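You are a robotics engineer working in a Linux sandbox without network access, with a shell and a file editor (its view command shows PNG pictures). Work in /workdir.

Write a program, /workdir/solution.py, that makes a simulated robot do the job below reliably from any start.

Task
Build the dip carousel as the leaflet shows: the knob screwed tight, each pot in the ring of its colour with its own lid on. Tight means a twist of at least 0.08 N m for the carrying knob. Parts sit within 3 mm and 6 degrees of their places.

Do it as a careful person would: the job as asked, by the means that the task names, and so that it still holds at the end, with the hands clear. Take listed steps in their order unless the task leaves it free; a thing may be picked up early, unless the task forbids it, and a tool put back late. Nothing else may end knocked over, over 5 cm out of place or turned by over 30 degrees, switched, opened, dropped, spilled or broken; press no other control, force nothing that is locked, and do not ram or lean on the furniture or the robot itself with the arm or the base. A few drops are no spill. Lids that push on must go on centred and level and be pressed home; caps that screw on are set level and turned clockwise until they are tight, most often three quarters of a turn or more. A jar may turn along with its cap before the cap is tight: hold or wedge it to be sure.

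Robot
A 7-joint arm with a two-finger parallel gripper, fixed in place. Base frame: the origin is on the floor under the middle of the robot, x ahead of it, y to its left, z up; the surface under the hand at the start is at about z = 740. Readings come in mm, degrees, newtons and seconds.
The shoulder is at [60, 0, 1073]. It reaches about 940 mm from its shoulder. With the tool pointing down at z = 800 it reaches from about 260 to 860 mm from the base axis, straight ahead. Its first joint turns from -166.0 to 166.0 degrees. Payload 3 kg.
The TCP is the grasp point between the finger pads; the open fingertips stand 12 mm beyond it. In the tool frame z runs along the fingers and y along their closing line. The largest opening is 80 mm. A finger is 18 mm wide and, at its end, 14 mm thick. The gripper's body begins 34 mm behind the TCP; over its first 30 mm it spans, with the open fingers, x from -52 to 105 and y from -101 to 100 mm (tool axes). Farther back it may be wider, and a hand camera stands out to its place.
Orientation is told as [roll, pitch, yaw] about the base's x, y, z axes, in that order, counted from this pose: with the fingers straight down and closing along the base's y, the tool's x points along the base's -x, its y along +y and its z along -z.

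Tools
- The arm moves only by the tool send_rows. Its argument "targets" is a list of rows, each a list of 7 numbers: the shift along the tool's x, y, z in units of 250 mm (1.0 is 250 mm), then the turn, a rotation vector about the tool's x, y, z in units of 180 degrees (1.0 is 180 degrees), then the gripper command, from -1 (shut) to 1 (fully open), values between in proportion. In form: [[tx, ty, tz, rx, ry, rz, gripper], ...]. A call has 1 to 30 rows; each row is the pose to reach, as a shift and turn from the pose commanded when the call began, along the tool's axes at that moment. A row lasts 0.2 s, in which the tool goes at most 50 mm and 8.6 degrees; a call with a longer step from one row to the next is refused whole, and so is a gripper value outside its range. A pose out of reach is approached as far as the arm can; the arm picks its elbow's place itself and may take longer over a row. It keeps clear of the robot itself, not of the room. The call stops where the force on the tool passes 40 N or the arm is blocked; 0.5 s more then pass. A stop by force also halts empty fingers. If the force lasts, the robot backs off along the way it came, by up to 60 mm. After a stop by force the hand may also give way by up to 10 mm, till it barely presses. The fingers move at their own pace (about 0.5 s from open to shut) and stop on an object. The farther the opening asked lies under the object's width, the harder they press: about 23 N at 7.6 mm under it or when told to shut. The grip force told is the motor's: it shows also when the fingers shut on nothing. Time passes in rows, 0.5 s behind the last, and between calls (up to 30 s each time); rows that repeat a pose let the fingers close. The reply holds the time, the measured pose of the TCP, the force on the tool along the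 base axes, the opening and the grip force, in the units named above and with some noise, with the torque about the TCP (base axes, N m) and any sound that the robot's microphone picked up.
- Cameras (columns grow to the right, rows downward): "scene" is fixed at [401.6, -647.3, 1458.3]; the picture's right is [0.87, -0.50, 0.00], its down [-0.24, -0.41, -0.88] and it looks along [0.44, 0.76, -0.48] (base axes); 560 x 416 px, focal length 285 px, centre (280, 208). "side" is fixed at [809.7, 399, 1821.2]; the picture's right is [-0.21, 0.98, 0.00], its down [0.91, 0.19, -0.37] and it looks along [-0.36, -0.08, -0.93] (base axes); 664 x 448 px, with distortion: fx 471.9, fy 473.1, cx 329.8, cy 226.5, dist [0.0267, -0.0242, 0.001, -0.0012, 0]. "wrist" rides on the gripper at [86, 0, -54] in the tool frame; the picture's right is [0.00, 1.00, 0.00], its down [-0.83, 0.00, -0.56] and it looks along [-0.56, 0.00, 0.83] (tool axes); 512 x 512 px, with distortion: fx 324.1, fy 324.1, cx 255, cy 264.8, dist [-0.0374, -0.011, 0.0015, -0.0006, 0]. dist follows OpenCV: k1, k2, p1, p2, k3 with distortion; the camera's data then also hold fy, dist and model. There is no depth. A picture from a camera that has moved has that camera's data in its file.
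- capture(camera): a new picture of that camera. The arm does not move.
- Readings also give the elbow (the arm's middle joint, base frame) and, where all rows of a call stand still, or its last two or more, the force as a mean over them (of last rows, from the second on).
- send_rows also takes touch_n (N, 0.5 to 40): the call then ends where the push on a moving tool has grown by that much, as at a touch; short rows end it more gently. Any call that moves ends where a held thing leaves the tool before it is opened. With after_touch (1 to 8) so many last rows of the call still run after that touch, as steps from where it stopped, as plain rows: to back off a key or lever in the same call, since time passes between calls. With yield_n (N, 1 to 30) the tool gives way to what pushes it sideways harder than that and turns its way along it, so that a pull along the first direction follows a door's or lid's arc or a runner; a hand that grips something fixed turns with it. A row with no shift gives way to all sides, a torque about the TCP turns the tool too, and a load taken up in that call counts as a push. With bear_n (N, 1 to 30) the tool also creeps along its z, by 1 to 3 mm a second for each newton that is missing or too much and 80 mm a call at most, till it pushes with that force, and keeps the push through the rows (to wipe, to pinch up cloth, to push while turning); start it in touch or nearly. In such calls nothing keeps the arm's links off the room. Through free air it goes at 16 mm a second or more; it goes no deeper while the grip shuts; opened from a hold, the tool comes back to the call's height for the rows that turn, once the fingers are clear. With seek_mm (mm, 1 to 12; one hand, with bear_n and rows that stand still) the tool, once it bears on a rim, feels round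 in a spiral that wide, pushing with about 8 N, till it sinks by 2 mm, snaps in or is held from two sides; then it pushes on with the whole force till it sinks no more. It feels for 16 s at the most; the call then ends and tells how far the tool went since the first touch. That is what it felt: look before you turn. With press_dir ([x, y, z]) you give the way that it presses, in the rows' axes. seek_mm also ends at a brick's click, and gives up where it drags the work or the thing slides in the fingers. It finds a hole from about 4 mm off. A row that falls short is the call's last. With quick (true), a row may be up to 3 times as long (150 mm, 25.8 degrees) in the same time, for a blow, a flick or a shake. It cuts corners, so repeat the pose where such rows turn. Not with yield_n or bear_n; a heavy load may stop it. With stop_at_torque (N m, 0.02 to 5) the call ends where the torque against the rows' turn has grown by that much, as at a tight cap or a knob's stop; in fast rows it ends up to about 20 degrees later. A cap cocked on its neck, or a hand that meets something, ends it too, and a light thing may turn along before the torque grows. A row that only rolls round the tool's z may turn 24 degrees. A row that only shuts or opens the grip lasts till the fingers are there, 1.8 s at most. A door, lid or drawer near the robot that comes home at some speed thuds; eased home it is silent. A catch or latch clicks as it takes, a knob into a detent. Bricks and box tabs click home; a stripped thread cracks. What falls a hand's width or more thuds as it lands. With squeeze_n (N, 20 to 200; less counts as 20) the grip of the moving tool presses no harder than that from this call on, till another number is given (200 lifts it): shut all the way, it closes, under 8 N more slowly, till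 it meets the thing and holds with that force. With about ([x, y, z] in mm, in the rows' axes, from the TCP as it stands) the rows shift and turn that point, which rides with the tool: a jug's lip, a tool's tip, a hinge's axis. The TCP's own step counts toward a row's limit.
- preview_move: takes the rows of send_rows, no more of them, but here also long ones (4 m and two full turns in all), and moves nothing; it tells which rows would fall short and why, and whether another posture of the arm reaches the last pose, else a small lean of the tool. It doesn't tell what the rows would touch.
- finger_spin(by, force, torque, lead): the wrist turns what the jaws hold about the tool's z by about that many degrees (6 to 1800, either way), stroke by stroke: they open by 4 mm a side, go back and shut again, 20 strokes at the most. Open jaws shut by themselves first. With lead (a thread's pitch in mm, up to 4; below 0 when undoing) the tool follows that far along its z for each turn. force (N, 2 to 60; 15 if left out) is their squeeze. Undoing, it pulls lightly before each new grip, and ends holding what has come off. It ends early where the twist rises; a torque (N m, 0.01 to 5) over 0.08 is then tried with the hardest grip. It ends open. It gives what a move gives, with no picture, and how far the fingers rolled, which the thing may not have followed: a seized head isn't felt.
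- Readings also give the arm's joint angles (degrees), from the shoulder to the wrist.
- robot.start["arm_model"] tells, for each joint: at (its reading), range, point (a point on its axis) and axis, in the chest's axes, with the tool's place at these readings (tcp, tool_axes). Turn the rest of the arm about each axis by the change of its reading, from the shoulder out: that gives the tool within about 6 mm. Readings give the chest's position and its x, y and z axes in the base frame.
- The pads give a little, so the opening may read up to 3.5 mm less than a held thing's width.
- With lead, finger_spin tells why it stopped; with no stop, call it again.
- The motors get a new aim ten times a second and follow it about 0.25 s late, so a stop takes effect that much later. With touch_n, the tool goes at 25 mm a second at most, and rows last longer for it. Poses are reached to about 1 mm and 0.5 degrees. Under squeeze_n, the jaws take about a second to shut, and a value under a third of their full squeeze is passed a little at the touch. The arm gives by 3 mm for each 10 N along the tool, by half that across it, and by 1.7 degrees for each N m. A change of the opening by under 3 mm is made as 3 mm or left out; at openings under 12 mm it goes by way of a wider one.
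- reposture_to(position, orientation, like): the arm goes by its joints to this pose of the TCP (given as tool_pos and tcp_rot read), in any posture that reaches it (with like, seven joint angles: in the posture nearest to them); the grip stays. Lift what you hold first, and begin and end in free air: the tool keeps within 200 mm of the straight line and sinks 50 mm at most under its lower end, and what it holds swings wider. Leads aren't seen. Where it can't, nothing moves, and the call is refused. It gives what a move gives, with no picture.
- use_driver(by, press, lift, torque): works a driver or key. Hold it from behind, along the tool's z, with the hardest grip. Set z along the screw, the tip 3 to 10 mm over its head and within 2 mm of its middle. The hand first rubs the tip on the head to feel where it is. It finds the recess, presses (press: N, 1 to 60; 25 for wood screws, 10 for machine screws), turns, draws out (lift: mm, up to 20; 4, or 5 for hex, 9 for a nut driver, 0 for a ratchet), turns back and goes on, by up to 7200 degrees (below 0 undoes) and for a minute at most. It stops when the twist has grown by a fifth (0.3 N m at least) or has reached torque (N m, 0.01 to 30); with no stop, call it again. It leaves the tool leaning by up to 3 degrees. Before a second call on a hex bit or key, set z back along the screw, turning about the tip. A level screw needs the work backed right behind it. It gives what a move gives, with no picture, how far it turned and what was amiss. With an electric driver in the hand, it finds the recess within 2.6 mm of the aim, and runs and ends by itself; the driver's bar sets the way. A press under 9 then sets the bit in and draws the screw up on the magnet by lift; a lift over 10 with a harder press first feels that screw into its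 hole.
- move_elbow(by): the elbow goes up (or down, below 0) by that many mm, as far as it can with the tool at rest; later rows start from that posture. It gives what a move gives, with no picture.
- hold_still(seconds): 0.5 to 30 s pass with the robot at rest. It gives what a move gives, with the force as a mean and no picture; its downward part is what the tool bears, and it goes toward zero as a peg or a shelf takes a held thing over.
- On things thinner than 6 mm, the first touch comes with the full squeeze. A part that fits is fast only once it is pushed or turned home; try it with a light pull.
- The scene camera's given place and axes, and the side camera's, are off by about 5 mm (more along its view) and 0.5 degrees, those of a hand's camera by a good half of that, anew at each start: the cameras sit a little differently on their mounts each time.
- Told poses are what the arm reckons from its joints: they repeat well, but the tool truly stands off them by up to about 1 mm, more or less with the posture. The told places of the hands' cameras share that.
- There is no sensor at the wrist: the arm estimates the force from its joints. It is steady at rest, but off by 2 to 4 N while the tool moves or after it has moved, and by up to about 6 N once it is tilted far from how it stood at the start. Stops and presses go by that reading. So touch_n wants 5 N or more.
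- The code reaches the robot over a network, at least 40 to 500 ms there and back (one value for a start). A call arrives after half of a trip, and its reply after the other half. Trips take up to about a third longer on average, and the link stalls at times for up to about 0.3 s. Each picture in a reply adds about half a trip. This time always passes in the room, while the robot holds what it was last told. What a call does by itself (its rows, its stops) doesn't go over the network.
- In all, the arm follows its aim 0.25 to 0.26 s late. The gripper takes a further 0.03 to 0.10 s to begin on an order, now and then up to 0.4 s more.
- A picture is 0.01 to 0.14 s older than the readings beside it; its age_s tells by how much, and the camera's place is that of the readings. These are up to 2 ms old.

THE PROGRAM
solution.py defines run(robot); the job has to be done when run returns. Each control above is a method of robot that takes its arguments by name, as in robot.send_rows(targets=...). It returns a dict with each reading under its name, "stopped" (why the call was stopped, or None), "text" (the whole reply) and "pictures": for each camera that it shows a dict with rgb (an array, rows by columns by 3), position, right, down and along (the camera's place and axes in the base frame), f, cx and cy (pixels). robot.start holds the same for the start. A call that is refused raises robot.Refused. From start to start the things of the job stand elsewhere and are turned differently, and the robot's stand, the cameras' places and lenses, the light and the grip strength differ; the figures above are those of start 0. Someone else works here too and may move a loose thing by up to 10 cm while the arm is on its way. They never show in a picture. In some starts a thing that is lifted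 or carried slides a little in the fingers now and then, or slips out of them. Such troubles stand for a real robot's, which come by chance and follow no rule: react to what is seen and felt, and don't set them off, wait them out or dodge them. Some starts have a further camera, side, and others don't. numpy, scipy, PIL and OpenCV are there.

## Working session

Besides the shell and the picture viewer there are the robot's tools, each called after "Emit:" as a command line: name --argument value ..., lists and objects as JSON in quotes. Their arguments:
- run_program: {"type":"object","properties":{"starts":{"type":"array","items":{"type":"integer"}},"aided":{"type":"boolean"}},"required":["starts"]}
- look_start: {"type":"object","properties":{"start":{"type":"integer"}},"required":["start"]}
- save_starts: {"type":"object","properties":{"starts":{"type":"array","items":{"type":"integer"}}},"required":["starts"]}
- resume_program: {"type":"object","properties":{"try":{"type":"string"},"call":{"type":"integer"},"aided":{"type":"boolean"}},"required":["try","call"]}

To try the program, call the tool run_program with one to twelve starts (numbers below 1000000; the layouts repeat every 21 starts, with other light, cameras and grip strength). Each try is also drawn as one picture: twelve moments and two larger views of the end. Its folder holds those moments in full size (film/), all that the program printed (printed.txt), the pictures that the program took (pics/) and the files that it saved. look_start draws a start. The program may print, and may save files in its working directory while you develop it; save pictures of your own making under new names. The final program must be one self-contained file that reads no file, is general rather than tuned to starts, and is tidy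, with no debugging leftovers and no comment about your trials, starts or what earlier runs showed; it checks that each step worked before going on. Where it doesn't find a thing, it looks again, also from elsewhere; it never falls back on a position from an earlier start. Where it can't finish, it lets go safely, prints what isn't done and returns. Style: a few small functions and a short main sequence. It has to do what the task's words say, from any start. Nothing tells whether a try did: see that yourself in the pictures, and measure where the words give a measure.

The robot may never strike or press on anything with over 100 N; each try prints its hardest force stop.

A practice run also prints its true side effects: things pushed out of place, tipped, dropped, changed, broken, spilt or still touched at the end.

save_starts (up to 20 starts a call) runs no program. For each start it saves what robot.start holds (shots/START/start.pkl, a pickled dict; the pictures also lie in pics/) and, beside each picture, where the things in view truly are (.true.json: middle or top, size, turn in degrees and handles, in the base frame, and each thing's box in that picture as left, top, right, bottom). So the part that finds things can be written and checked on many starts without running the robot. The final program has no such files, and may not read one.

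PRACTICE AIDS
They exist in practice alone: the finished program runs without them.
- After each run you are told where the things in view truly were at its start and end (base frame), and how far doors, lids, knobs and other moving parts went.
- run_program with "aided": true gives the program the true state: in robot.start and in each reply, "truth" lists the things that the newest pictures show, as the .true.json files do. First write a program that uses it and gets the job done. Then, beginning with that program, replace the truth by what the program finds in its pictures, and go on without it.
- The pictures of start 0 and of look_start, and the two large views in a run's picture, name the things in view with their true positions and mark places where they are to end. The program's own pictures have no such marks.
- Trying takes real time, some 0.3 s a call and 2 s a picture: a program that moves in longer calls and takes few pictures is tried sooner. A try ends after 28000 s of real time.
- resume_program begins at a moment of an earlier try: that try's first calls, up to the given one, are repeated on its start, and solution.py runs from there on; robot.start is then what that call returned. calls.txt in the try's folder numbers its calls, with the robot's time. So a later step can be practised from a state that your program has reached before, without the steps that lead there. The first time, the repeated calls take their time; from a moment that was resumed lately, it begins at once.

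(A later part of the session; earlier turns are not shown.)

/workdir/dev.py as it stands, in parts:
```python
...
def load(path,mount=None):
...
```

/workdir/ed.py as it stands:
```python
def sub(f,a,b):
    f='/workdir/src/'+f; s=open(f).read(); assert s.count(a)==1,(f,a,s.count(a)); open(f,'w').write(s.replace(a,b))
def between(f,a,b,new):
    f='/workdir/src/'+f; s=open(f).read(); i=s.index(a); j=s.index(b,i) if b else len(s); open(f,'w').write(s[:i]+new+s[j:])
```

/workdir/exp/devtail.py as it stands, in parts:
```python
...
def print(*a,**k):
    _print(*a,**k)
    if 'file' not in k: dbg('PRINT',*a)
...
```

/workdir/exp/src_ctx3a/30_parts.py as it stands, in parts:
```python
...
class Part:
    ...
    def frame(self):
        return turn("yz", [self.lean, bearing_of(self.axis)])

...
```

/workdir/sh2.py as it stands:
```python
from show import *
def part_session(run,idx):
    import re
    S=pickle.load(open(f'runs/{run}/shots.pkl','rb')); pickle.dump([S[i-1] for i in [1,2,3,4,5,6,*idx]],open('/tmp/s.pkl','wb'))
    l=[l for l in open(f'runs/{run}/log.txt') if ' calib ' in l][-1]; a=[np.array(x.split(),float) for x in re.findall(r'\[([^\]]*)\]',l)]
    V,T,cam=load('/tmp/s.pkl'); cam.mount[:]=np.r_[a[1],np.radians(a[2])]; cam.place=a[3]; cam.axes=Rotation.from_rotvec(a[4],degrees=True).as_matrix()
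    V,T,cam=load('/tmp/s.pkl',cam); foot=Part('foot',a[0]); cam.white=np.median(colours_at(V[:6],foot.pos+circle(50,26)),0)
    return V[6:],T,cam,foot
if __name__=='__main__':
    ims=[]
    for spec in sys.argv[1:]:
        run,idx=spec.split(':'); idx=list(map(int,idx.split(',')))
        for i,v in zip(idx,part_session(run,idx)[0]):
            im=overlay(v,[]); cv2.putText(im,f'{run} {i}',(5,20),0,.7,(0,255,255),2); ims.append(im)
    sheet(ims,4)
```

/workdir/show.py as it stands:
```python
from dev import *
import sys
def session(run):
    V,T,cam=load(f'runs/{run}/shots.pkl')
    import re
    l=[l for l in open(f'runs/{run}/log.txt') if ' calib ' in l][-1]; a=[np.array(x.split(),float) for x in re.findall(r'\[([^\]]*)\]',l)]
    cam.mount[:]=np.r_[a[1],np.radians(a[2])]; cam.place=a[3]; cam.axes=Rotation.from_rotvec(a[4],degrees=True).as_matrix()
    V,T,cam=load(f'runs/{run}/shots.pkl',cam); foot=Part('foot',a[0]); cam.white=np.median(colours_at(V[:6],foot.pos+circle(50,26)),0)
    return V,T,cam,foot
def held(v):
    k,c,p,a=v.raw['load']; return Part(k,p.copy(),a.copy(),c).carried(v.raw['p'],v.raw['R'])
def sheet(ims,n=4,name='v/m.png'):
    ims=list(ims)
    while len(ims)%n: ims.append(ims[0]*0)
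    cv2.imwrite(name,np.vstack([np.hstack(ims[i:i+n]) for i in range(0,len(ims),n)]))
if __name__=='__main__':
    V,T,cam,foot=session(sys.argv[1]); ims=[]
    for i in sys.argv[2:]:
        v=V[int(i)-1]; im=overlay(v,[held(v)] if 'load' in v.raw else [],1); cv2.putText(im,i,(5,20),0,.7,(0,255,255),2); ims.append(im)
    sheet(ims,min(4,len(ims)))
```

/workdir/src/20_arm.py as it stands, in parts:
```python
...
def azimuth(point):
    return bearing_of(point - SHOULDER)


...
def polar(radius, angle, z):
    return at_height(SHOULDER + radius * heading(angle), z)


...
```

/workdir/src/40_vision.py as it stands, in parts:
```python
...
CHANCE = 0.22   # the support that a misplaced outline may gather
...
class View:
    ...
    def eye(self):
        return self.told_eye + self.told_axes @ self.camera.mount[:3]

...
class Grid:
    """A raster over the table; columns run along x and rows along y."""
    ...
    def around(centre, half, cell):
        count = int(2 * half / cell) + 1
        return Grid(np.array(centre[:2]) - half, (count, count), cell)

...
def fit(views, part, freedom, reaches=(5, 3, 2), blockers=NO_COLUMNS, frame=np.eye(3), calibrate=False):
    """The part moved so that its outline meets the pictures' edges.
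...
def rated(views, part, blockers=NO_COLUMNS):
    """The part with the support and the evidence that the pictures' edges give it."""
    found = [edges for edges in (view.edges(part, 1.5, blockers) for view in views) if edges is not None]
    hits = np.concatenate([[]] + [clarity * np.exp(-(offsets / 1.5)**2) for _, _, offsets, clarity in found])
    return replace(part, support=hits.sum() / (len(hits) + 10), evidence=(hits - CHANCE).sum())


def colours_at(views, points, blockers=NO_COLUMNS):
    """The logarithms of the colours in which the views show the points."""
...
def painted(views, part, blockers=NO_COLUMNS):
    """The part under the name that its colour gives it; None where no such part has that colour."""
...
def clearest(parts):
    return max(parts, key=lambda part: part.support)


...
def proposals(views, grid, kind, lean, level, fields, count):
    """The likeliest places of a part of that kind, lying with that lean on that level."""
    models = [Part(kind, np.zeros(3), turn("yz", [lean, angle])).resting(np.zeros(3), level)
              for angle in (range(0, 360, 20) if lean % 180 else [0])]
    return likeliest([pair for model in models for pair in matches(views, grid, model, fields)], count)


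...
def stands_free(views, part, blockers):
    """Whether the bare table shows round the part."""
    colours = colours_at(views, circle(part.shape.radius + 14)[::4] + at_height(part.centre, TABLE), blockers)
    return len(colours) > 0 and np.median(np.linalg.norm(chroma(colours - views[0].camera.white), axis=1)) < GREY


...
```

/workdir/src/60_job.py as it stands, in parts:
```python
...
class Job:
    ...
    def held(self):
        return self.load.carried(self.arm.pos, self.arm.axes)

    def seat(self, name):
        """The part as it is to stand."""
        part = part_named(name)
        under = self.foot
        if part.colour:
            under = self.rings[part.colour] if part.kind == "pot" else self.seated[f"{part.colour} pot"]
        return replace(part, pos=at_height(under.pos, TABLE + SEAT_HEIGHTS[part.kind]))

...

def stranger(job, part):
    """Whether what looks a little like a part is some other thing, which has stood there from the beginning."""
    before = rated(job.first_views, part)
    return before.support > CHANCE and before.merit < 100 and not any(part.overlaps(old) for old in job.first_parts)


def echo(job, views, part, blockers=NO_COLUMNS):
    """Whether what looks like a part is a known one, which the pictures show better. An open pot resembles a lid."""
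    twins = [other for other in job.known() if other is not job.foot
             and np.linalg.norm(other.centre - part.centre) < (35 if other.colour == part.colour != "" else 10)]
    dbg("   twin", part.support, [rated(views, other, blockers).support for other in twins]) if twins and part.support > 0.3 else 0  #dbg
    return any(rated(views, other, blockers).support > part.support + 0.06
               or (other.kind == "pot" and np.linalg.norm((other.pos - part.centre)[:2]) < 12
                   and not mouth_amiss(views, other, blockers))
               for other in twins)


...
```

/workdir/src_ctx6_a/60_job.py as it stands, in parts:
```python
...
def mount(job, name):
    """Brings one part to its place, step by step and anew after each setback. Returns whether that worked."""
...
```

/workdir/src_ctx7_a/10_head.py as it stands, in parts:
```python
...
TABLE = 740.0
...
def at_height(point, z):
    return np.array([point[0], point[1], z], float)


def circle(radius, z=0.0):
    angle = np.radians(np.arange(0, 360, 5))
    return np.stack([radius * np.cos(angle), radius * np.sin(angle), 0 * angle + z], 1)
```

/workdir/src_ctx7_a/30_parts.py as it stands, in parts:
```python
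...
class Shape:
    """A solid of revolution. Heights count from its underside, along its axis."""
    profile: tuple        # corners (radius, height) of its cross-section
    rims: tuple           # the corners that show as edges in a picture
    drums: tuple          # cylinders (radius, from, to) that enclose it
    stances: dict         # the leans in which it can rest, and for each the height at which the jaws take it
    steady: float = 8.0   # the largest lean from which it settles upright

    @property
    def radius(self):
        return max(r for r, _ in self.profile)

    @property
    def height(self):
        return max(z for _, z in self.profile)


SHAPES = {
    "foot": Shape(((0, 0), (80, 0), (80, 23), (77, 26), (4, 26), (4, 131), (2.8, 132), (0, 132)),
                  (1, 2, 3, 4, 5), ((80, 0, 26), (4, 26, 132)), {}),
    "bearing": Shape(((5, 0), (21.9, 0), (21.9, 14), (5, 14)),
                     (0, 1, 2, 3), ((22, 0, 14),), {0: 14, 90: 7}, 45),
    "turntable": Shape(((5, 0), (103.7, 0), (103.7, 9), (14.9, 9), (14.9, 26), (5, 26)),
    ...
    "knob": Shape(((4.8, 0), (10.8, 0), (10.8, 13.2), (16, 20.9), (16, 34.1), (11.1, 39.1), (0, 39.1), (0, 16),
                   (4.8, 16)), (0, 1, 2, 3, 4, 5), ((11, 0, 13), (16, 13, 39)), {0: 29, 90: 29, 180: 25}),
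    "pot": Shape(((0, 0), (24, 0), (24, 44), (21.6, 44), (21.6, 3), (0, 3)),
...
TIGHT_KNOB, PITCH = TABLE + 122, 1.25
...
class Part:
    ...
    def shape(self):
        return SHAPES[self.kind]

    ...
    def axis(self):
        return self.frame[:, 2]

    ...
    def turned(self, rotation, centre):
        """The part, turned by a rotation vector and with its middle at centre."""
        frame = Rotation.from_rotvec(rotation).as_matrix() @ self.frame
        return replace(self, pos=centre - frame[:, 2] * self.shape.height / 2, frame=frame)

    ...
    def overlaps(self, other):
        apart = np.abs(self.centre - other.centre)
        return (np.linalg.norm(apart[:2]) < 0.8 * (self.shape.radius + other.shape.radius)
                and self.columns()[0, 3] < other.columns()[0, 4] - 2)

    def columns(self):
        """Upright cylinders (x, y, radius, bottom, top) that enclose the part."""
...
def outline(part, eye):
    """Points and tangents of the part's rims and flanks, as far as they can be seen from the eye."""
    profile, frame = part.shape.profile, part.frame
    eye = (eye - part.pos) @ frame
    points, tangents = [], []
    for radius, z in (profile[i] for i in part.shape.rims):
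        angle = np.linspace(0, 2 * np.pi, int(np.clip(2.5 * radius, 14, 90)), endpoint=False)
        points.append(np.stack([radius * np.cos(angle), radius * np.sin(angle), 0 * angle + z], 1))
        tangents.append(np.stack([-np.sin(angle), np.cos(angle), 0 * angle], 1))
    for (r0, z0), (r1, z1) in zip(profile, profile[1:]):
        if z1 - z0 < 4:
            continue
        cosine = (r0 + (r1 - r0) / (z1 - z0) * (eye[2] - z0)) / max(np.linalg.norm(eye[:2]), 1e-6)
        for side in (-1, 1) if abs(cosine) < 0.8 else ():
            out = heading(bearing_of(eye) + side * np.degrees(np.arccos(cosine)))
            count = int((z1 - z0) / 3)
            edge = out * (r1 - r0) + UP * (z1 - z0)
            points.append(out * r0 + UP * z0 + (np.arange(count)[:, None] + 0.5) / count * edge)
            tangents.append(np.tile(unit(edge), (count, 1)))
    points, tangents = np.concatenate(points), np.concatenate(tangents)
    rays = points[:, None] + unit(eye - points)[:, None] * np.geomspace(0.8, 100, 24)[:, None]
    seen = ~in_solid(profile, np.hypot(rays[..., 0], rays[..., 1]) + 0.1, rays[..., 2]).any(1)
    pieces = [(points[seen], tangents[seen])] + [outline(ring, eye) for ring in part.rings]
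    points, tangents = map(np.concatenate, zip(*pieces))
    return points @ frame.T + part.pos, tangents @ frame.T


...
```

View /workdir/v/m.png

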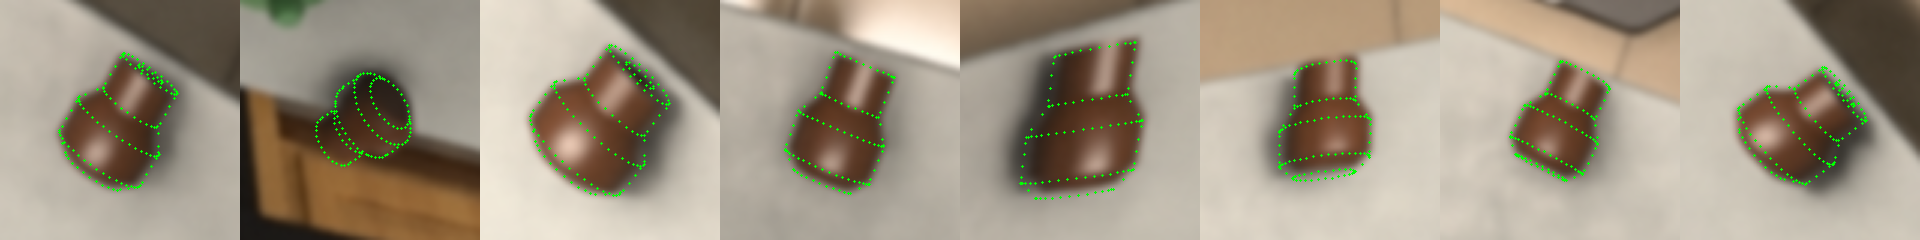

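```bash
cd /workdir && cat dev.py | head -40; cat t28.py | head -40; ls -la cache | head; du -sh runs; df -h . | tail -1
```

```text
import pickle,glob,numpy as np,cv2,time,types
src=''.join(open(f).read() for f in sorted(glob.glob('/workdir/src/*.py')))
exec(src,globals())
def dbg(*a): pass
NAMES={'marble carousel foot':'foot','bearing ring':'bearing','carousel turntable':'turntable','spacer tube':'spacer','garnish dish':'dish','carrying knob':'knob'}
for c in COLOURS: NAMES[c+' dip pot']=c+' pot'; NAMES[c+' pot lid']=c+' lid'
def load(path,mount=None):
    S=pickle.load(open(path,'rb')); ns=lambda s:types.SimpleNamespace(pos=s['p'],axes=s['R'],width=s['width']); mount=Camera(S[0],ns(S[0])) if mount is None else mount
    for s in S:
        if s['rgb'].ndim<3: s['rgb']=cv2.imdecode(s['rgb'],1)
    V=[View(s,types.SimpleNamespace(pos=s['p'],axes=s['R'],width=s['width']),mount) for s in S]
    T={}
    for v,s in zip(V,S):
        v.tag=s.get('tag'); v.raw=s
        for t in s.get('truth') or []: T[NAMES.get(t['name'],t['name'])]=t
    return V,T,mount
def tpart(n,t):
    return replace(part_named(n),frame=turn('yz',[t['tilt'],t['yaw']+180])).resting(np.array(t['centre']),TABLE)
def overlay(v,parts,z=1,blockers=NO_COLUMNS):
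    im=cv2.resize((v.rgb[:,:,::-1]*(.6+.4*v.valid[...,None])).astype(np.uint8),None,fx=z,fy=z,interpolation=cv2.INTER_CUBIC)
    for p in parts:
        P=outline(p,v.eye)[0]; P=P[~hidden(P,v.eye,blockers)]
        for q in (v.project(P)+.5)*z-.5:
            if abs(q).max()<5000: cv2.circle(im,tuple(np.round(q*8).astype(int)),6,(255,0,255),-1,cv2.LINE_AA,3)
    return im

def prep(f):
    V,T,cam=load(f)
    foot=tpart('foot',T['foot'])
    foot=fit(V[10:],foot,(10,10,5,0,0,0),(12,8,6,4,3,2,2),calibrate=True)
    cam.white=np.median(colours_at(V,circle(50,26)+foot.pos),0)
    return V,T,cam,foot
from show import *
for run in sys.argv[1:]:
    V,T,cam,foot=session(run); V=V[1:23]; t0=time.process_time()
    views=V[:4]; cam.mount[:]=0
    rough, tries = refind(views[1:2], replace(foot,pos=foot.pos+[3,3,0]), 30, (10, 10, 0, 0, 0, 0)), []
    for depth in range(-12, 13, 3):
        cam.mount[2] = depth
        rough = fit(views, rough, (10, 10, 0, 0, 0, 0), (5, 3, 2, 2, 2) if tries else (12, 8, 5, 3, 2, 2), calibrate=True)
        tries.append((rough, cam.mount.copy()))
    foot, cam.mount = max(tries, key=lambda pair: pair[0].support)
    print(run,np.round(cam.mount[:3],1),[f"{m[2]:.0f}:{p.support:.2f}" for p,m in tries])
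    T0={}
    for v in V:
        for t in v.raw['truth']: T0.setdefault(NAMES.get(t['name'],t['name']),t)
    C=candidates(V,Grid.around(polar(500, azimuth(foot.pos), 0), 720, 2.5),STANCES,foot.columns())
    good={};bad=[]
    for p in C:
        d={n:np.linalg.norm(p.centre[:2]-t['centre'][:2]) for n,t in T0.items()}; n=min(d,key=d.get)
        if n==p.name and d[n]<6: good.setdefault(n,p)
        elif not (n in ORDER and d[n]<30) and not p.overlaps(foot): bad.append(f"{p.name}@{n}:{p.support:.2f}/{p.evidence:.0f}")
    print('  missing',set(ORDER)-set(good),'low sup',[f"{p.name}:{p.support:.2f}/{p.evidence:.0f}" for p in sorted(good.values(),key=lambda p:p.support)[:2]+sorted(good.values(),key=lambda p:p.evidence)[:2]],'\n  bad',bad[:8],round(time.process_time()-t0))
total 232
drwxr-xr-x 43 agent agent  4096 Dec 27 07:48 .
drwxr-xr-x 13 agent agent  4096 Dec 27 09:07 ..
drwxr-xr-x  2 agent agent  4096 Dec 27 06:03 020_start63
drwxr-xr-x  2 agent agent  4096 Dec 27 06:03 020_start64
drwxr-xr-x  2 agent agent  4096 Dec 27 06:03 020_start65
drwxr-xr-x  2 agent agent  4096 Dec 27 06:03 020_start66
drwxr-xr-x  2 agent agent  4096 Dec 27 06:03 020_start67
drwxr-xr-x  2 agent agent  4096 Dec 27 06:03 020_start68
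drwxr-xr-x  2 agent agent  4096 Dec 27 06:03 020_start70
7.8G	runs
/dev/vda        252G  9.7G   72G  12% /
```

```bash
cd /workdir && cat t41.py; ls cache/020_start63; cat t48.py | head -20; ls cache
```

```text
# cache first-survey sessions, small
from t39 import *
import os
os.makedirs('cache',exist_ok=True)
for run in sorted(os.listdir('runs')):
    if run<'020' or not os.path.exists(f'runs/{run}/shots.pkl') or os.path.exists(f'cache/{run}.pkl'): continue
    import re
    L=open(f'runs/{run}/log.txt').read().split('\n')
    try: n=int(re.search(r' p(\d+) ',[l for l in L if ' survey ' in l][0])[1])
    except IndexError: continue
    S=pickle.load(open(f'runs/{run}/shots.pkl','rb'))[:n]
    os.makedirs(f'cache/{run}',exist_ok=True); pickle.dump(S,open(f'cache/{run}/shots.pkl','wb'))
    open(f'cache/{run}/log.txt','w').write('\n'.join([l for l in L if ' calib ' in l or ' survey ' in l][:3]))
    print(run,n,end='; ')
log.txt
shots.pkl
from t42 import *
from collections import defaultdict
D=defaultdict(list)
for run in RUNS:
    V,T,cam,foot,P=scene(run)
    for p in P[1:]:
        if p.kind=='knob' and p.lean>45:
            p=clearest(fit(V,replace(p,frame=turn('yz',[90,a])).resting(p.centre,TABLE),(3,3,0,0,0,15)) for a in range(0,360,30))
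        else: p=fit(V,p,(3,3,0,0,0,0))
        t=tint_of(V,p,columns_of([foot])); D[p.name].append((wrap(bearing_of(t),120),np.linalg.norm(t),p.support,p.merit))
np.set_printoptions(precision=2,suppress=True,linewidth=200)
for n in ORDER:
    a=np.array(D[n]); print(n.ljust(12),len(a),*[np.percentile(a[:,k],[0,50,100]) for k in range(4)])
020_start63
020_start64
020_start65
020_start66
020_start67
020_start68
020_start70
021_start64
021_start65
021_start66
021_start67
021_start69
021_start71
021_start72
021_start73
021_start74
021_start75
022_start65
022_start75
022_start76
022_start77
022_start78
022_start79
022_start80
022_start81
022_start82
022_start83
024_start79
024_start83
024_start84
025_start79
025_start83
025_start84
026_start100
026_start103
026_start84
026_start86
026_start89
026_start91
026_start94
026_start99
layouts.pkl
```

```bash
cd /workdir && python t41.py; cp -r src src_tmp && python - <<'E'
from ed import *
sub('30_parts.py','''    steady: float = 8.0   # the largest lean from which it settles upright
''','''    steady: float = 8.0   # the largest lean from which it settles upright
    rounded: tuple = ()   # the rims that show only where they bound the part's picture
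''')
sub('30_parts.py','''((11, 0, 13), (16, 13, 39)), {0: 29, 90: 29, 180: 25}),''','''((11, 0, 13), (16, 13, 39)), {0: 29, 90: 29, 180: 25},
                  rounded=(2, 3, 4, 5)),''')
sub('30_parts.py','''    for radius, z in (profile[i] for i in part.shape.rims):
        angle = np.linspace(0, 2 * np.pi, int(np.clip(2.5 * radius, 14, 90)), endpoint=False)
''','''    for i in part.shape.rims:
        radius, z = profile[i]
        angle = np.linspace(0, 2 * np.pi, int(np.clip(2.5 * radius, 14, 90)), endpoint=False)
        if i in part.shape.rounded:
            aside = eye[0] * np.cos(angle) + eye[1] * np.sin(angle) - radius
            below, above = ((h - z) * aside - (r - radius) * (eye[2] - z) for r, h in (profile[i - 1], profile[i + 1]))
            angle = angle[below * above > 0]
''')
E
cat > t55.py <<'E'
from show import *
import re,os,sys
def scene(run):
    V,T,cam=load(f'cache/{run}/shots.pkl')
    l=[l for l in open(f'cache/{run}/log.txt') if ' calib ' in l][0]; a=[np.array(x.split(),float) for x in re.findall(r'\[([^\]]*)\]',l)]
    cam.mount[:]=np.r_[a[1],np.radians(a[2])]; cam.place=a[3]; cam.axes=Rotation.from_rotvec(a[4],degrees=True).as_matrix()
    V,T,cam=load(f'cache/{run}/shots.pkl',cam); foot=Part('foot',a[0]); cam.white=np.median(colours_at(V[:6],foot.pos+circle(50,26)),0)
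    return V[1:],T,foot
base=SHAPES['knob']
if __name__=='__main__':
  runs=sorted(r for r in os.listdir('cache') if '_start' in r and r>='021')[int(sys.argv[1])::2]
  for run in runs:
    V,T,foot=scene(run); t=np.array(T['knob']['centre']); out=run.ljust(13)
    grid=Grid.around(polar(500, azimuth(foot.pos), 0), 720, 2.5); B=foot.columns(); fields={}
    G=[painted(V,g,B) for lean in (0,90) for g in proposals(V,grid,'knob',lean,TABLE,fields,24)]
    for rounded in ((),(2,3,4,5)):
        SHAPES['knob']=replace(base,rounded=rounded)
        C=sorted((fit(V,g,(5,5,0,0,0,15),blockers=B) for g in G if g),key=lambda p:-p.merit)
        C=[p for p in C if stands_free(V,p,B)]
        f=lambda L:f'{L[0].support:.2f}*{L[0].merit:4.0f}/{L[0].lean:2.0f}' if L else '     -      '
        good=[p for p in C if np.linalg.norm(p.centre-t)<6]
        flip=[p for p in good if p.lean>45 and good[0].lean>45 and p.axis@good[0].axis<.8 or abs(p.lean-good[0].lean)>45]
        out+=' | '+f(good)+' alt '+f(flip)+' false '+f([p for p in C if np.linalg.norm(p.centre-t)>30])+(f' e{np.linalg.norm(good[0].centre-t):.1f}' if good else '')
    print(out,flush=True)
E
(timeout 560 python t55.py 0 > /tmp/a0.txt 2>&1 &) ; timeout 560 python t55.py 1 > /tmp/a1.txt 2>&1; sleep 8; sort /tmp/a0.txt /tmp/a1.txt
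```

```text
020_start63 23; 020_start64 23; 020_start65 23; 020_start66 23; 020_start67 23; 020_start68 23; 020_start70 23; 021_start64 23; 021_start65 23; 021_start66 23; 021_start67 23; 021_start69 23; 021_start71 23; 021_start72 23; 021_start73 23; 021_start74 23; 021_start75 23; 022_start65 23; 022_start75 23; 022_start76 23; 022_start77 23; 022_start78 23; 022_start79 23; 022_start80 23; 022_start81 23; 022_start82 23; 022_start83 23; 024_start79 23; 024_start83 23; 024_start84 23; 025_start79 23; 025_start83 23; 025_start84 23; 026_start100 24; 026_start103 24; 026_start84 24; 026_start86 24; 026_start89 24; 026_start91 24; 026_start94 24; 026_start99 24; 027_start85 24; 027_start87 24; 027_start92 24; 029_start210 24; 030_start216 24; 030_start217 24; 030_start218 24; 030_start219 24; 030_start220 24; 030_start221 24; 030_start222 24; 030_start223 24; 021_start64   | 0.43* 136/90 alt      -       false 0.14* -13/ 0 e0.6 | 0.57* 173/90 alt      -       false 0.18*  -4/ 0 e0.7
021_start65   | 0.51* 117/90 alt      -       false 0.18*  -6/ 0 e0.6 | 0.68* 141/90 alt      -       false 0.20*  -2/ 0 e0.6
021_start66   | 0.44* 148/90 alt      -       false 0.15*  -9/ 0 e0.9 | 0.60* 196/90 alt      -       false 0.13*  -5/ 0 e0.8
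021_start67   | 0.48* 178/90 alt 0.21*  -1/90 false      -       e0.6 | 0.68* 238/90 alt 0.31*  25/90 false      -       e0.5
021_start69   | 0.44* 130/90 alt      -       false 0.26*   2/90 e0.8 | 0.63* 184/90 alt      -       false 0.25*   1/90 e0.9
021_start71   | 0.54* 251/90 alt      -       false      -       e0.2 | 0.75* 293/90 alt      -       false      -       e0.1
021_start72   | 0.47* 183/90 alt      -       false      -       e0.8 | 0.62* 228/90 alt      -       false      -       e0.7
021_start73   | 0.51* 253/90 alt 0.17* -13/ 0 false      -       e1.0 | 0.67* 292/90 alt 0.17*  -6/ 0 false      -       e1.2
021_start74   | 0.59* 267/ 0 alt      -       false 0.25*   4/ 0 e0.6 | 0.64* 183/ 0 alt      -       false 0.28*   5/ 0 e0.6
021_start75   | 0.42*  74/90 alt 0.21*  -1/90 false 0.22*   1/ 0 e0.7 | 0.61* 103/90 alt 0.32*  15/90 false 0.24*   2/ 0 e0.7
022_start65   | 0.44*  75/90 alt      -       false      -       e0.9 | 0.59* 100/90 alt      -       false      -       e0.9
022_start75   | 0.44*  81/90 alt 0.21*  -2/90 false 0.20*  -1/ 0 e0.6 | 0.63* 114/90 alt 0.32*  15/90 false 0.21*   0/ 0 e0.6
022_start76   | 0.51* 210/90 alt      -       false 0.23*   3/ 0 e0.8 | 0.75* 277/90 alt      -       false 0.24*   3/ 0 e0.8
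022_start77   | 0.36*  45/90 alt      -       false 0.20*  -3/ 0 e2.5 | 0.53*  75/90 alt      -       false 0.19*  -2/ 0 e2.4
022_start78   | 0.43*  83/90 alt      -       false 0.18*  -8/ 0 e0.4 | 0.62* 122/90 alt      -       false 0.17*  -4/ 0 e0.4
022_start79   | 0.49* 218/90 alt      -       false 0.19*  -0/ 0 e0.8 | 0.62* 242/90 alt      -       false 0.19*  -0/ 0 e0.8
022_start80   | 0.48* 106/90 alt 0.18*  -6/90 false 0.16*  -1/ 0 e0.7 | 0.63* 131/90 alt 0.27*   6/90 false 0.13*  -1/ 0 e0.7
022_start81   | 0.53* 134/90 alt 0.26*   7/ 0 false 0.27*  10/ 0 e1.0 | 0.65* 150/90 alt 0.30*   9/ 0 false 0.27*   6/ 0 e1.0
022_start82   | 0.54* 182/90 alt      -       false      -       e0.5 | 0.69* 216/90 alt      -       false      -       e0.5
022_start83   | 0.46* 171/90 alt 0.16* -12/ 0 false 0.18*  -7/ 0 e0.2 | 0.60* 216/90 alt 0.17*  -6/ 0 false 0.16*  -5/ 0 e0.3
024_start79   | 0.42* 140/90 alt      -       false 0.16*  -1/ 0 e0.7 | 0.52* 153/90 alt      -       false 0.18*  -0/ 0 e0.6
024_start83   | 0.47* 182/90 alt 0.16* -13/ 0 false 0.18*  -8/ 0 e0.3 | 0.60* 224/90 alt 0.16*  -6/ 0 false 0.17*  -5/ 0 e0.3
024_start84   | 0.49* 212/90 alt      -       false      -       e0.8 | 0.68* 261/90 alt      -       false      -       e0.9
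025_start79   | 0.49* 222/90 alt      -       false 0.15*  -1/ 0 e0.9 | 0.63* 249/90 alt      -       false 0.15*  -1/ 0 e0.9
025_start83   | 0.46* 171/90 alt 0.17* -11/ 0 false      -       e0.7 | 0.59* 214/90 alt 0.18*  -5/ 0 false      -       e0.7
025_start84   | 0.49* 207/90 alt      -       false      -       e0.9 | 0.67* 254/90 alt      -       false      -       e1.0
026_start100  | 0.45* 186/90 alt      -       false      -       e1.1 | 0.55* 191/90 alt      -       false      -       e1.0
026_start103  | 0.50* 166/90 alt      -       false 0.20*  -4/ 0 e0.5 | 0.65* 212/90 alt      -       false 0.21*  -1/ 0 e0.5
026_start84   | 0.48* 209/90 alt      -       false 0.16* -12/ 0 e0.9 | 0.65* 258/90 alt      -       false 0.16*  -6/ 0 e1.0
026_start86   | 0.50* 129/90 alt      -       false      -       e0.6 | 0.68* 159/90 alt      -       false      -       e0.6
026_start89   | 0.50* 221/90 alt      -       false 0.19*  -6/ 0 e0.8 | 0.68* 268/90 alt      -       false 0.19*  -3/ 0 e0.7
026_start91   | 0.45*  97/90 alt      -       false 0.19*  -4/ 0 e0.2 | 0.65* 146/90 alt      -       false 0.18*  -3/ 0 e0.1
026_start94   | 0.46* 202/90 alt      -       false      -       e1.0 | 0.62* 260/90 alt      -       false      -       e1.1
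026_start99   | 0.52* 154/90 alt      -       false 0.19*  -6/ 0 e0.6 | 0.72* 184/90 alt      -       false 0.19*  -3/ 0 e0.7
027_start85   | 0.42* 136/90 alt      -       false      -       e0.7 | 0.55* 167/90 alt      -       false      -       e0.7
027_start87   | 0.46* 181/90 alt      -       false 0.18*  -0/ 0 e1.2 | 0.62* 234/90 alt      -       false 0.20*   0/ 0 e1.2
027_start92   | 0.48* 197/90 alt      -       false 0.16* -10/ 0 e0.4 | 0.66* 238/90 alt      -       false 0.12*  -6/ 0 e0.4
029_start210  | 0.49* 225/90 alt      -       false      -       e0.3 | 0.67* 268/90 alt      -       false      -       e0.3
030_start216  | 0.46* 156/90 alt      -       false 0.28*   3/90 e1.2 | 0.65* 203/90 alt      -       false 0.24*   1/90 e1.3
030_start217  | 0.42*  70/90 alt      -       false 0.17*  -1/ 0 e0.9 | 0.62* 116/90 alt      -       false 0.22*   0/ 0 e1.0
030_start218  | 0.47* 189/90 alt      -       false 0.18*  -0/ 0 e0.4 | 0.65* 235/90 alt      -       false 0.21*   0/ 0 e0.4
030_start219  | 0.48* 218/90 alt      -       false 0.20*  -2/ 0 e0.3 | 0.65* 272/90 alt      -       false 0.16*  -3/ 0 e0.3
030_start220  | 0.43* 165/90 alt      -       false      -       e0.7 | 0.57* 206/90 alt      -       false      -       e0.7
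030_start221  | 0.66* 391/ 0 alt      -       false 0.24*   5/ 0 e0.9 | 0.71* 252/ 0 alt      -       false 0.25*   4/ 0 e0.9
030_start222  | 0.34*  35/90 alt 0.20*  -3/90 false 0.17*  -8/ 0 e2.1 | 0.49*  59/90 alt 0.30*  13/90 false 0.22*   0/ 0 e2.4
030_start223  | 0.39* 105/90 alt      -       false 0.22*   1/ 0 e0.7 | 0.56* 150/90 alt      -       false 0.23*   2/ 0 e0.7
```

```bash
cd /workdir && cat > t56.py <<'E'
from sh2 import *
import re,os
base=SHAPES['knob']
runs=[r for r in sorted(os.listdir('runs')) if r[:3] in('026','030','029') or r in('022_start76','022_start77','022_start78','022_start80')]
for run in runs:
    L=open(f'runs/{run}/log.txt').read().split('\n')
    ins=[int(re.search(r' p(\d+) ',l)[1]) for l in L if 'inspect knob' in l][:3]
    lo=[int(re.search(r' p(\d+) ',l)[1]) for l in L if 'load knob' in l][:1]
    if not ins: continue
    V,T,cam,foot=part_session(run,[j for i in ins for j in (i-1,i)]+lo)
    for rounded in ((),(2,3,4,5)):
        SHAPES['knob']=replace(base,rounded=rounded); out=run.ljust(13)
        for k in range(len(ins)):
            views=V[2*k:2*k+2]; seat=Part('knob',at_height(foot.pos,TABLE+129))
            p=clearest(fit(views,replace(seat,pos=at_height(seat.pos,z)),(2,2,3,5,5,0)) for z in np.linspace(TIGHT_KNOB,seat.pos[2],3))
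            out+=f' | s{p.support:.2f} xy{np.linalg.norm((p.pos-seat.pos)[:2]):.1f} z{p.pos[2]-TIGHT_KNOB:5.2f} l{p.lean:.1f}'
        v=V[-1]; h=held(v); R=v.raw['R']; closing=R[:,1]; frame=np.stack([np.cross(closing,h.axis),closing,h.axis],1)
        G=[h.turned(frame@np.radians([0,a,0]),h.centre+R@[x,0,z]) for x,z,a in product(range(-6,7,3),range(-2,8,3),(-8,0,8))]
        m=clearest(fit([v],g,(3,.3,3,.3,5,5),(6,4,3,2),frame=frame) for g in G); s=fit([v],h,(.4,.3,.4,.3,.5,1),(3,2),frame=frame)
        # a wrong belief: would the slide be found?
        w=h.turned(np.zeros(3),h.centre+R@[3,0,-5]); sw=fit([v],w,(.4,.3,.4,.3,.5,1),(3,2),frame=frame)
        out+=f' || still {s.support:.2f} moved {m.support:.2f} d{np.round((m.centre-h.centre)@R,1)} a{np.degrees(np.arccos(min(m.axis@h.axis,1))):.1f} wrong {sw.support:.2f}'
        print(out)
E
timeout 570 python t56.py
```

```text
022_start76   | s0.56 xy0.2 z 6.97 l0.1 | s0.57 xy0.0 z-0.33 l0.3 || still 0.55 moved 0.58 d[-0.5 -0.   0.4] a0.3 wrong 0.11
022_start76   | s0.67 xy0.2 z 6.91 l0.2 | s0.67 xy0.0 z-0.41 l0.5 || still 0.66 moved 0.73 d[0.4 0.  0.1] a3.6 wrong 0.06
022_start77   | s0.50 xy0.9 z 7.18 l0.4 | s0.52 xy0.8 z-0.11 l0.4 || still 0.52 moved 0.53 d[-0.2  0.2  0.1] a0.9 wrong 0.16
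022_start77   | s0.58 xy0.9 z 7.12 l0.5 | s0.58 xy0.7 z-0.16 l0.4 || still 0.61 moved 0.67 d[-0.1  0.2  0. ] a1.5 wrong 0.18
022_start78   | s0.55 xy0.1 z 6.86 l0.2 | s0.56 xy0.4 z-0.23 l0.2 || still 0.55 moved 0.56 d[0.2 0.1 0.4] a0.8 wrong 0.11
022_start78   | s0.63 xy0.3 z 6.73 l0.7 | s0.64 xy0.3 z-0.31 l0.8 || still 0.66 moved 0.70 d[0.  0.1 0.6] a0.6 wrong 0.07
022_start80   | s0.59 xy0.2 z 7.04 l0.3 | s0.56 xy0.3 z-0.19 l0.6 || still 0.54 moved 0.56 d[0.5 0.2 0. ] a1.5 wrong 0.04
022_start80   | s0.68 xy0.1 z 6.98 l0.4 | s0.64 xy0.2 z-0.25 l0.4 || still 0.65 moved 0.70 d[ 1.   0.1 -0.1] a3.7 wrong 0.05
026_start100  | s0.10 xy0.2 z 0.65 l1.2 | s0.55 xy0.3 z 6.81 l0.1 | s0.58 xy0.2 z-0.29 l0.3 || still 0.44 moved 0.60 d[-1.1  0.   0.4] a0.5 wrong 0.25
026_start100  | s0.08 xy0.1 z 2.88 l0.1 | s0.65 xy0.2 z 6.73 l0.3 | s0.67 xy0.3 z-0.38 l0.3 || still 0.44 moved 0.66 d[-1.2 -0.   0.5] a0.5 wrong 0.35
026_start103  | s0.56 xy0.3 z 6.54 l0.2 | s0.60 xy0.2 z-0.72 l0.2 || still 0.49 moved 0.51 d[-0.3  0.2  0.3] a0.3 wrong 0.12
026_start103  | s0.69 xy0.4 z 6.48 l0.7 | s0.72 xy0.2 z-0.79 l0.4 || still 0.59 moved 0.65 d[ 0.9  0.1 -0. ] a4.6 wrong 0.11
026_start84   | s0.54 xy0.4 z 7.13 l0.2 | s0.55 xy0.3 z-0.24 l0.1 || still 0.46 moved 0.55 d[-1.  -0.   0.3] a0.5 wrong 0.21
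026_start84   | s0.63 xy0.3 z 6.95 l0.3 | s0.67 xy0.2 z-0.33 l0.5 || still 0.49 moved 0.69 d[-0. -0. -0.] a4.4 wrong 0.28
026_start86   | s0.58 xy0.2 z 6.54 l0.1 | s0.57 xy0.3 z-0.48 l0.1 || still 0.50 moved 0.55 d[-0.6  0.   0.1] a0.8 wrong 0.23
026_start86   | s0.69 xy0.2 z 6.46 l0.2 | s0.68 xy0.3 z-0.59 l0.0 || still 0.60 moved 0.71 d[ 0.6  0.  -0.4] a4.4 wrong 0.25
026_start89   | s0.51 xy0.9 z 6.87 l0.2 | s0.56 xy0.5 z-0.72 l0.1 || still 0.76 moved 0.78 d[-0.   0.1 -0.6] a0.4 wrong 0.09
026_start89   | s0.63 xy0.9 z 6.79 l0.5 | s0.67 xy0.5 z-0.79 l0.3 || still 0.61 moved 0.67 d[ 0.1  0.1 -0.6] a0.5 wrong 0.05
026_start91   | s0.58 xy0.1 z 6.81 l0.1 | s0.58 xy0.2 z-0.50 l0.1 || still 0.54 moved 0.55 d[-0.4  0.   0.1] a0.5 wrong 0.11
026_start91   | s0.69 xy0.2 z 6.81 l0.3 | s0.68 xy0.2 z-0.55 l0.1 || still 0.70 moved 0.71 d[ 0.7 -0.  -0.3] a3.9 wrong 0.05
026_start94   | s0.56 xy0.3 z 6.83 l0.2 | s0.60 xy0.3 z-0.50 l0.1 || still 0.16 moved 0.51 d[-1.3  0.  -0.2] a1.2 wrong 0.23
026_start94   | s0.66 xy0.4 z 6.70 l0.1 | s0.72 xy0.2 z-0.59 l0.3 || still 0.23 moved 0.70 d[-0.4  0.  -0.5] a4.1 wrong 0.27
026_start99   | s0.10 xy0.1 z 8.10 l0.7 | s0.60 xy0.1 z 6.99 l0.3 | s0.57 xy0.3 z-0.22 l0.4 || still 0.69 moved 0.79 d[-1.  -0.   0.5] a1.0 wrong 0.14
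026_start99   | s0.07 xy0.2 z 2.90 l0.1 | s0.69 xy0.1 z 6.97 l0.3 | s0.65 xy0.2 z-0.27 l0.5 || still 0.54 moved 0.65 d[ 0.4 -0.   1.7] a7.4 wrong 0.09
029_start210  | s0.56 xy0.5 z 6.46 l0.2 | s0.59 xy0.4 z-0.65 l0.1 || still 0.47 moved 0.54 d[-0.6  0.1  0.6] a0.4 wrong 0.12
029_start210  | s0.64 xy0.7 z 6.36 l0.2 | s0.67 xy0.4 z-0.69 l0.2 || still 0.56 moved 0.69 d[-0.6  0.1  0.6] a0.6 wrong 0.09
030_start216  | s0.57 xy0.2 z 7.08 l0.0 | s0.56 xy0.6 z-0.44 l0.1 || still 0.54 moved 0.57 d[-0.2  0.   0.6] a0.8 wrong 0.03
030_start216  | s0.68 xy0.3 z 7.03 l0.2 | s0.66 xy0.7 z-0.50 l0.1 || still 0.61 moved 0.70 d[-0.1  0.   0.5] a1.1 wrong 0.02
030_start218  | s0.51 xy0.1 z 7.13 l0.1 | s0.54 xy0.4 z-0.10 l0.2 || still 0.41 moved 0.51 d[0.3 0.1 0. ] a4.4 wrong 0.24
030_start218  | s0.58 xy0.3 z 7.12 l1.1 | s0.63 xy0.1 z-0.18 l0.7 || still 0.45 moved 0.66 d[0.3 0.1 0. ] a4.5 wrong 0.26
030_start219  | s0.57 xy0.4 z 7.19 l0.3 | s0.57 xy0.6 z-0.20 l0.3 || still 0.70 moved 0.70 d[-0.3  0.  -0.1] a0.1 wrong 0.08
030_start219  | s0.64 xy0.3 z 7.17 l0.5 | s0.64 xy0.5 z-0.30 l0.0 || still 0.50 moved 0.55 d[1.4 0.  0.7] a7.3 wrong 0.08
030_start220  | s0.58 xy0.3 z 6.87 l0.3 | s0.59 xy0.2 z-0.47 l0.2 || still 0.44 moved 0.45 d[0.7 0.  0.1] a4.2 wrong 0.13
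030_start220  | s0.70 xy0.3 z 6.81 l0.3 | s0.71 xy0.2 z-0.52 l0.3 || still 0.55 moved 0.61 d[ 0.8  0.1 -0.1] a4.4 wrong 0.11
030_start221  | s0.56 xy0.1 z 7.05 l0.2 | s0.57 xy0.2 z-0.31 l0.2 || still 0.52 moved 0.53 d[-0.1  0.  -0.2] a0.4 wrong 0.12
030_start221  | s0.67 xy0.2 z 6.91 l0.2 | s0.67 xy0.0 z-0.45 l0.3 || still 0.63 moved 0.66 d[-0.5  0.   0. ] a1.2 wrong 0.11
030_start222  | s0.48 xy0.5 z 7.04 l0.5 | s0.53 xy0.4 z-0.49 l0.2 || still 0.62 moved 0.63 d[-0.2  0.2  0. ] a0.5 wrong 0.18
030_start222  | s0.54 xy0.3 z 6.68 l0.7 | s0.61 xy0.3 z-0.68 l0.4 || still 0.69 moved 0.72 d[ 0.1  0.2 -0.3] a0.8 wrong 0.24
030_start223  | s0.51 xy0.3 z 7.15 l0.3 | s0.54 xy0.2 z-0.29 l0.5 || still 0.44 moved 0.55 d[-1.   0.   0.7] a0.8 wrong 0.18
030_start223  | s0.61 xy0.3 z 7.00 l0.6 | s0.63 xy0.2 z-0.40 l0.5 || still 0.49 moved 0.72 d[0.1 0.  0.4] a4.7 wrong 0.22
```

```bash
cd /workdir && rm -rf src_tmp && python - <<'E'
from ed import *
sub('30_parts.py','''    rounded: tuple = ()   # the rims that show only where they bound the part's picture
''','''    rounded: tuple = ()   # the rims that show from afar only where they bound the part's picture
''')
sub('30_parts.py','''        if i in part.shape.rounded:
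''','''        if i in part.shape.rounded and np.linalg.norm(eye) > 200:
''')
between('60_job.py','def stranger(job, part):','def echo(','''def stranger(job, part):
    """Whether what looks a little like a part is some other thing: it stood there while the part lay elsewhere."""
    before = rated(job.first_views, part)
    return (before.support > CHANCE and not any(part.overlaps(old) for old in job.first_parts)
            and any(old.name == part.name and before.merit < min(old.merit / 2, 100) for old in job.first_parts))


''')
E
./build.sh dev; cat > t57.py <<'E'
import glob,re,numpy as np,collections,sys
D=collections.defaultdict(list)
for f in sorted(glob.glob('runs/*/log.txt')):
    if f[5:8] not in sys.argv[1:]: continue
    first=True
    for l in open(f):
        m=re.search(r'confirm ([a-z ]+) ([\d.]+) \[.*?\] \[(.*?)\]',l)
        if m:
            gap=np.linalg.norm([float(x) for x in m[3].split()])
            D['confirm',m[1].split()[-1],gap<3].append(float(m[2]))
        m=re.search(r'load ([a-z ]+) still ([\d.]+) moved ([\d.]+)',l)
        if m: D['load',m[1].split()[-1],True].append(max(float(m[2]),float(m[3])))
        m=re.search(r'inspect ([a-z ]+) ([\d.]+) \[(.*?)\] ([\d.]+) T\[(.*?)\]',l)
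        if m:
            k=m[1].split()[-1]; z=int(m[5].split(',')[2]); ok=abs(z-{'bearing':773,'turntable':793,'spacer':831,'dish':863,'knob':885,'pot':812,'lid':842}[k])<(6 if k=='knob' else 2)
            D['inspect',k,ok].append(float(m[2]))
            if ok:
                d=np.array(m[3].split(),float); D['off xy',k,ok].append(np.hypot(*d[:2])); D['lean',k,ok].append(float(m[4]))
                if k!='knob': D['off z',k,ok].append(d[2])
        if ' survey ' in l and first:
            first=False
            for n,s,me in re.findall(r'([a-z]+):([\d.]+)\*(\d+)',l): D['survey',n,True].append(float(s)); D['merit',n,True].append(float(me))
        m=re.search(r'calib .*\[([^\]]*)\]$',l.strip())
        if m: D['calib','foot',True].append(min(map(float,m[1].split())))
for k in sorted(D):
    v=np.sort(D[k]); print(*k,len(v),'low',np.round(v[:3],2),'med',round(np.median(v),2),'high',np.round(v[-3:],2))
E
python t57.py 021 022 026 029 030
```

```text
1764 solution.py
calib foot True 37 low [0.46 0.46 0.46] med 0.56 high [0.63 0.63 0.64]
confirm bearing True 43 low [0.23 0.58 0.59] med 0.66 high [0.71 0.72 0.73]
confirm dish True 34 low [0.48 0.58 0.59] med 0.67 high [0.74 0.74 0.77]
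confirm knob True 55 low [0.36 0.37 0.39] med 0.46 high [0.62 0.65 0.72]
confirm lid False 2 low [0.04 0.07] med 0.06 high [0.04 0.07]
confirm lid True 175 low [0.5  0.5  0.51] med 0.59 high [0.67 0.67 0.69]
confirm pot False 3 low [0.03 0.04 0.04] med 0.04 high [0.03 0.04 0.04]
confirm pot True 184 low [0.46 0.51 0.52] med 0.68 high [0.77 0.77 0.78]
confirm spacer True 35 low [0.38 0.41 0.41] med 0.5 high [0.6  0.62 0.64]
confirm turntable False 2 low [0.1  0.14] med 0.12 high [0.1  0.14]
confirm turntable True 37 low [0.28 0.29 0.35] med 0.54 high [0.66 0.66 0.69]
inspect bearing False 4 low [0.04 0.05 0.05] med 0.05 high [0.05 0.05 0.05]
inspect bearing True 36 low [0.64 0.65 0.65] med 0.69 high [0.72 0.74 0.74]
inspect dish True 34 low [0.54 0.54 0.54] med 0.64 high [0.7  0.7  0.72]
inspect knob False 2 low [0.1 0.1] med 0.1 high [0.1 0.1]
inspect knob True 68 low [0.48 0.5  0.51] med 0.56 high [0.6  0.6  0.62]
inspect lid False 7 low [0.34 0.37 0.38] med 0.38 high [0.39 0.44 0.47]
inspect lid True 340 low [0.42 0.42 0.43] med 0.52 high [0.62 0.63 0.63]
inspect pot False 16 low [0.19 0.19 0.19] med 0.22 high [0.24 0.25 0.25]
inspect pot True 170 low [0.53 0.53 0.54] med 0.66 high [0.76 0.77 0.78]
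inspect spacer False 18 low [0.19 0.19 0.19] med 0.2 high [0.21 0.21 0.21]
inspect spacer True 34 low [0.52 0.53 0.54] med 0.59 high [0.63 0.65 0.68]
inspect turntable False 11 low [0.06 0.06 0.06] med 0.07 high [0.07 0.08 0.09]
inspect turntable True 35 low [0.56 0.56 0.58] med 0.61 high [0.65 0.65 0.65]
lean bearing True 36 low [0.04 0.04 0.06] med 0.16 high [0.41 0.84 0.87]
lean dish True 34 low [0.01 0.04 0.05] med 0.13 high [0.32 0.46 0.48]
lean knob True 68 low [0.03 0.04 0.04] med 0.2 high [0.52 0.54 0.66]
lean lid True 340 low [0.01 0.02 0.02] med 0.28 high [1.31 3.95 4.01]
lean pot True 170 low [0.02 0.04 0.07] med 0.48 high [1.98 1.99 2.32]
lean spacer True 34 low [0.05 0.08 0.12] med 0.32 high [0.53 0.69 0.88]
lean turntable True 35 low [0.02 0.07 0.1 ] med 0.4 high [0.71 0.82 0.89]
load bearing True 37 low [0.58 0.59 0.59] med 0.66 high [0.72 0.72 0.74]
load dish True 34 low [0.44 0.47 0.49] med 0.57 high [0.63 0.65 0.67]
load knob True 34 low [0.46 0.5  0.51] med 0.56 high [0.74 0.78 0.79]
load lid True 170 low [0.48 0.54 0.55] med 0.64 high [0.71 0.71 0.72]
load pot True 170 low [0.5  0.51 0.51] med 0.61 high [0.77 0.79 0.81]
load spacer True 34 low [0.42 0.44 0.46] med 0.57 high [0.64 0.64 0.67]
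load turntable True 35 low [0.43 0.44 0.46] med 0.53 high [0.56 0.58 0.59]
merit bearing True 37 low [187. 190. 225.] med 347.0 high [479. 510. 544.]
merit dish True 37 low [277. 293. 299.] med 419.0 high [ 795.  945. 1022.]
merit knob True 37 low [35. 47. 71.] med 159.0 high [252. 255. 384.]
merit lid True 185 low [115. 127. 130.] med 254.0 high [507. 530. 557.]
merit pot True 185 low [116. 136. 162.] med 326.0 high [665. 666. 715.]
merit spacer True 37 low [ 93. 118. 129.] med 210.0 high [327. 353. 404.]
merit turntable True 37 low [391. 393. 454.] med 603.0 high [809. 821. 852.]
off xy bearing True 36 low [0.01 0.09 0.14] med 0.44 high [0.72 0.79 0.82]
off xy dish True 34 low [0.15 0.21 0.24] med 0.47 high [0.87 0.93 1.06]
off xy knob True 68 low [0.02 0.08 0.09] med 0.31 high [0.84 0.91 0.92]
off xy lid True 340 low [0.04 0.04 0.04] med 0.8 high [1.89 1.92 1.94]
off xy pot True 170 low [0.02 0.08 0.09] med 0.59 high [1.79 1.88 2.06]
off xy spacer True 34 low [0.17 0.17 0.22] med 0.54 high [0.88 0.94 1.  ]
off xy turntable True 35 low [0.03 0.1  0.11] med 0.41 high [0.79 0.88 1.32]
off z bearing True 36 low [-1.14 -1.   -0.95] med -0.42 high [-0.03  0.12  0.2 ]
off z dish True 34 low [-0.5  -0.38 -0.28] med -0.02 high [0.26 0.32 0.32]
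off z lid True 340 low [-0.63 -0.57 -0.57] med 0.13 high [1.09 1.11 1.22]
off z pot True 170 low [-0.36 -0.33 -0.31] med 0.55 high [1.58 1.75 1.79]
off z spacer True 34 low [-0.66 -0.48 -0.45] med -0.1 high [0.13 0.15 0.19]
off z turntable True 35 low [-0.61 -0.61 -0.57] med 0.23 high [0.81 1.05 1.19]
survey bearing True 37 low [0.58 0.61 0.62] med 0.72 high [0.78 0.78 0.79]
survey dish True 37 low [0.54 0.55 0.55] med 0.62 high [0.68 0.71 0.72]
survey knob True 37 low [0.34 0.37 0.39] med 0.47 high [0.55 0.59 0.67]
survey lid True 185 low [0.43 0.48 0.48] med 0.62 high [0.72 0.72 0.74]
survey pot True 185 low [0.44 0.48 0.48] med 0.61 high [0.74 0.75 0.75]
survey spacer True 37 low [0.47 0.53 0.54] med 0.63 high [0.71 0.73 0.73]
survey turntable True 37 low [0.59 0.67 0.69] med 0.73 high [0.78 0.8  0.81]
```

```bash
cd /workdir && grep -H "inspect [a-z]* lid" runs/0{21,22,26,29,30}_*/log.txt | awk '{ if ($(NF-5)>1.3) print }' | cut -c1-160 | head; grep -H "confirm turntable 0.[23]" runs/0{21,22,26,29,30}_*/log.txt | cut -c1-150
```

```text
runs/021_start66/log.txt:#268 p68 t797 inspect red lid 0.38 [2.81 -0.43 1.06] 6.29 T[653, -173, 755] y131 t0
runs/021_start69/log.txt:#272 p69 t851 inspect red lid 0.39 [1.84 1.01 1.01] 5.19 T[762, 453, 755] y-34 t0
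runs/022_start65/log.txt:#288 p72 t902 inspect yellow lid 0.34 [-0.50 -0.25 -2.59] 5.73 T[284, 219, 755] y-79 t0
runs/022_start78/log.txt:#355 p87 t1007 inspect purple lid 0.48 [-0.65 -0.57 0.30] 1.31 T[598, 170, 842] y61 t0
runs/026_start86/log.txt:#331 p81 t977 inspect blue lid 0.38 [-0.40 -0.39 -2.09] 5.60 T[628, 273, 755] y-36 t0
runs/026_start89/log.txt:#515 p156 t1492 inspect blue lid 0.47 [0.22 0.16 -3.66] 5.71 T[642, 93, 755] y27 t0
runs/026_start89/log.txt:#594 p185 t1690 inspect purple lid 0.44 [-2.42 -0.90 0.31] 4.60 T[769, 120, 755] y-79 t0
runs/026_start89/log.txt:#661 p211 t1885 inspect purple lid 0.42 [-0.87 -1.68 0.71] 3.95 T[819, 237, 842] y157 t0
runs/026_start89/log.txt:#666 p213 t1898 inspect purple lid 0.43 [-0.83 -1.75 0.76] 4.01 T[819, 237, 842] y157 t0
runs/030_start216/log.txt:#344 p95 t932 inspect red lid 0.37 [2.06 0.93 0.82] 5.13 T[515, 421, 755] y7 t0
runs/021_start66/log.txt:#73 p28 t151 confirm turntable 0.38 [-0.26 0.27 0.00] [-0.91 1.54 0.00]
runs/021_start71/log.txt:#71 p28 t156 confirm turntable 0.38 [-0.14 0.77 0.00] [0.07 1.06 0.00]
runs/021_start73/log.txt:#71 p28 t149 confirm turntable 0.37 [0.29 0.95 0.00] [0.33 0.88 0.00]
runs/022_start75/log.txt:#71 p28 t163 confirm turntable 0.36 [0.17 0.88 0.00] [-0.24 0.42 0.00]
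runs/022_start76/log.txt:#68 p28 t165 confirm turntable 0.35 [0.15 1.27 0.00] [0.32 0.73 0.00]
runs/022_start78/log.txt:#70 p28 t155 confirm turntable 0.38 [0.33 0.58 0.00] [0.41 0.45 0.00]
runs/022_start80/log.txt:#120 p52 t257 confirm turntable 0.36 [-0.47 0.56 0.00] [0.13 0.33 0.00]
runs/022_start83/log.txt:#69 p28 t149 confirm turntable 0.29 [-0.77 -0.09 0.00] [-1.13 -0.34 0.00]
runs/022_start83/log.txt:#120 p52 t256 confirm turntable 0.28 [-0.72 -0.01 0.00] [-1.03 0.26 0.00]
```

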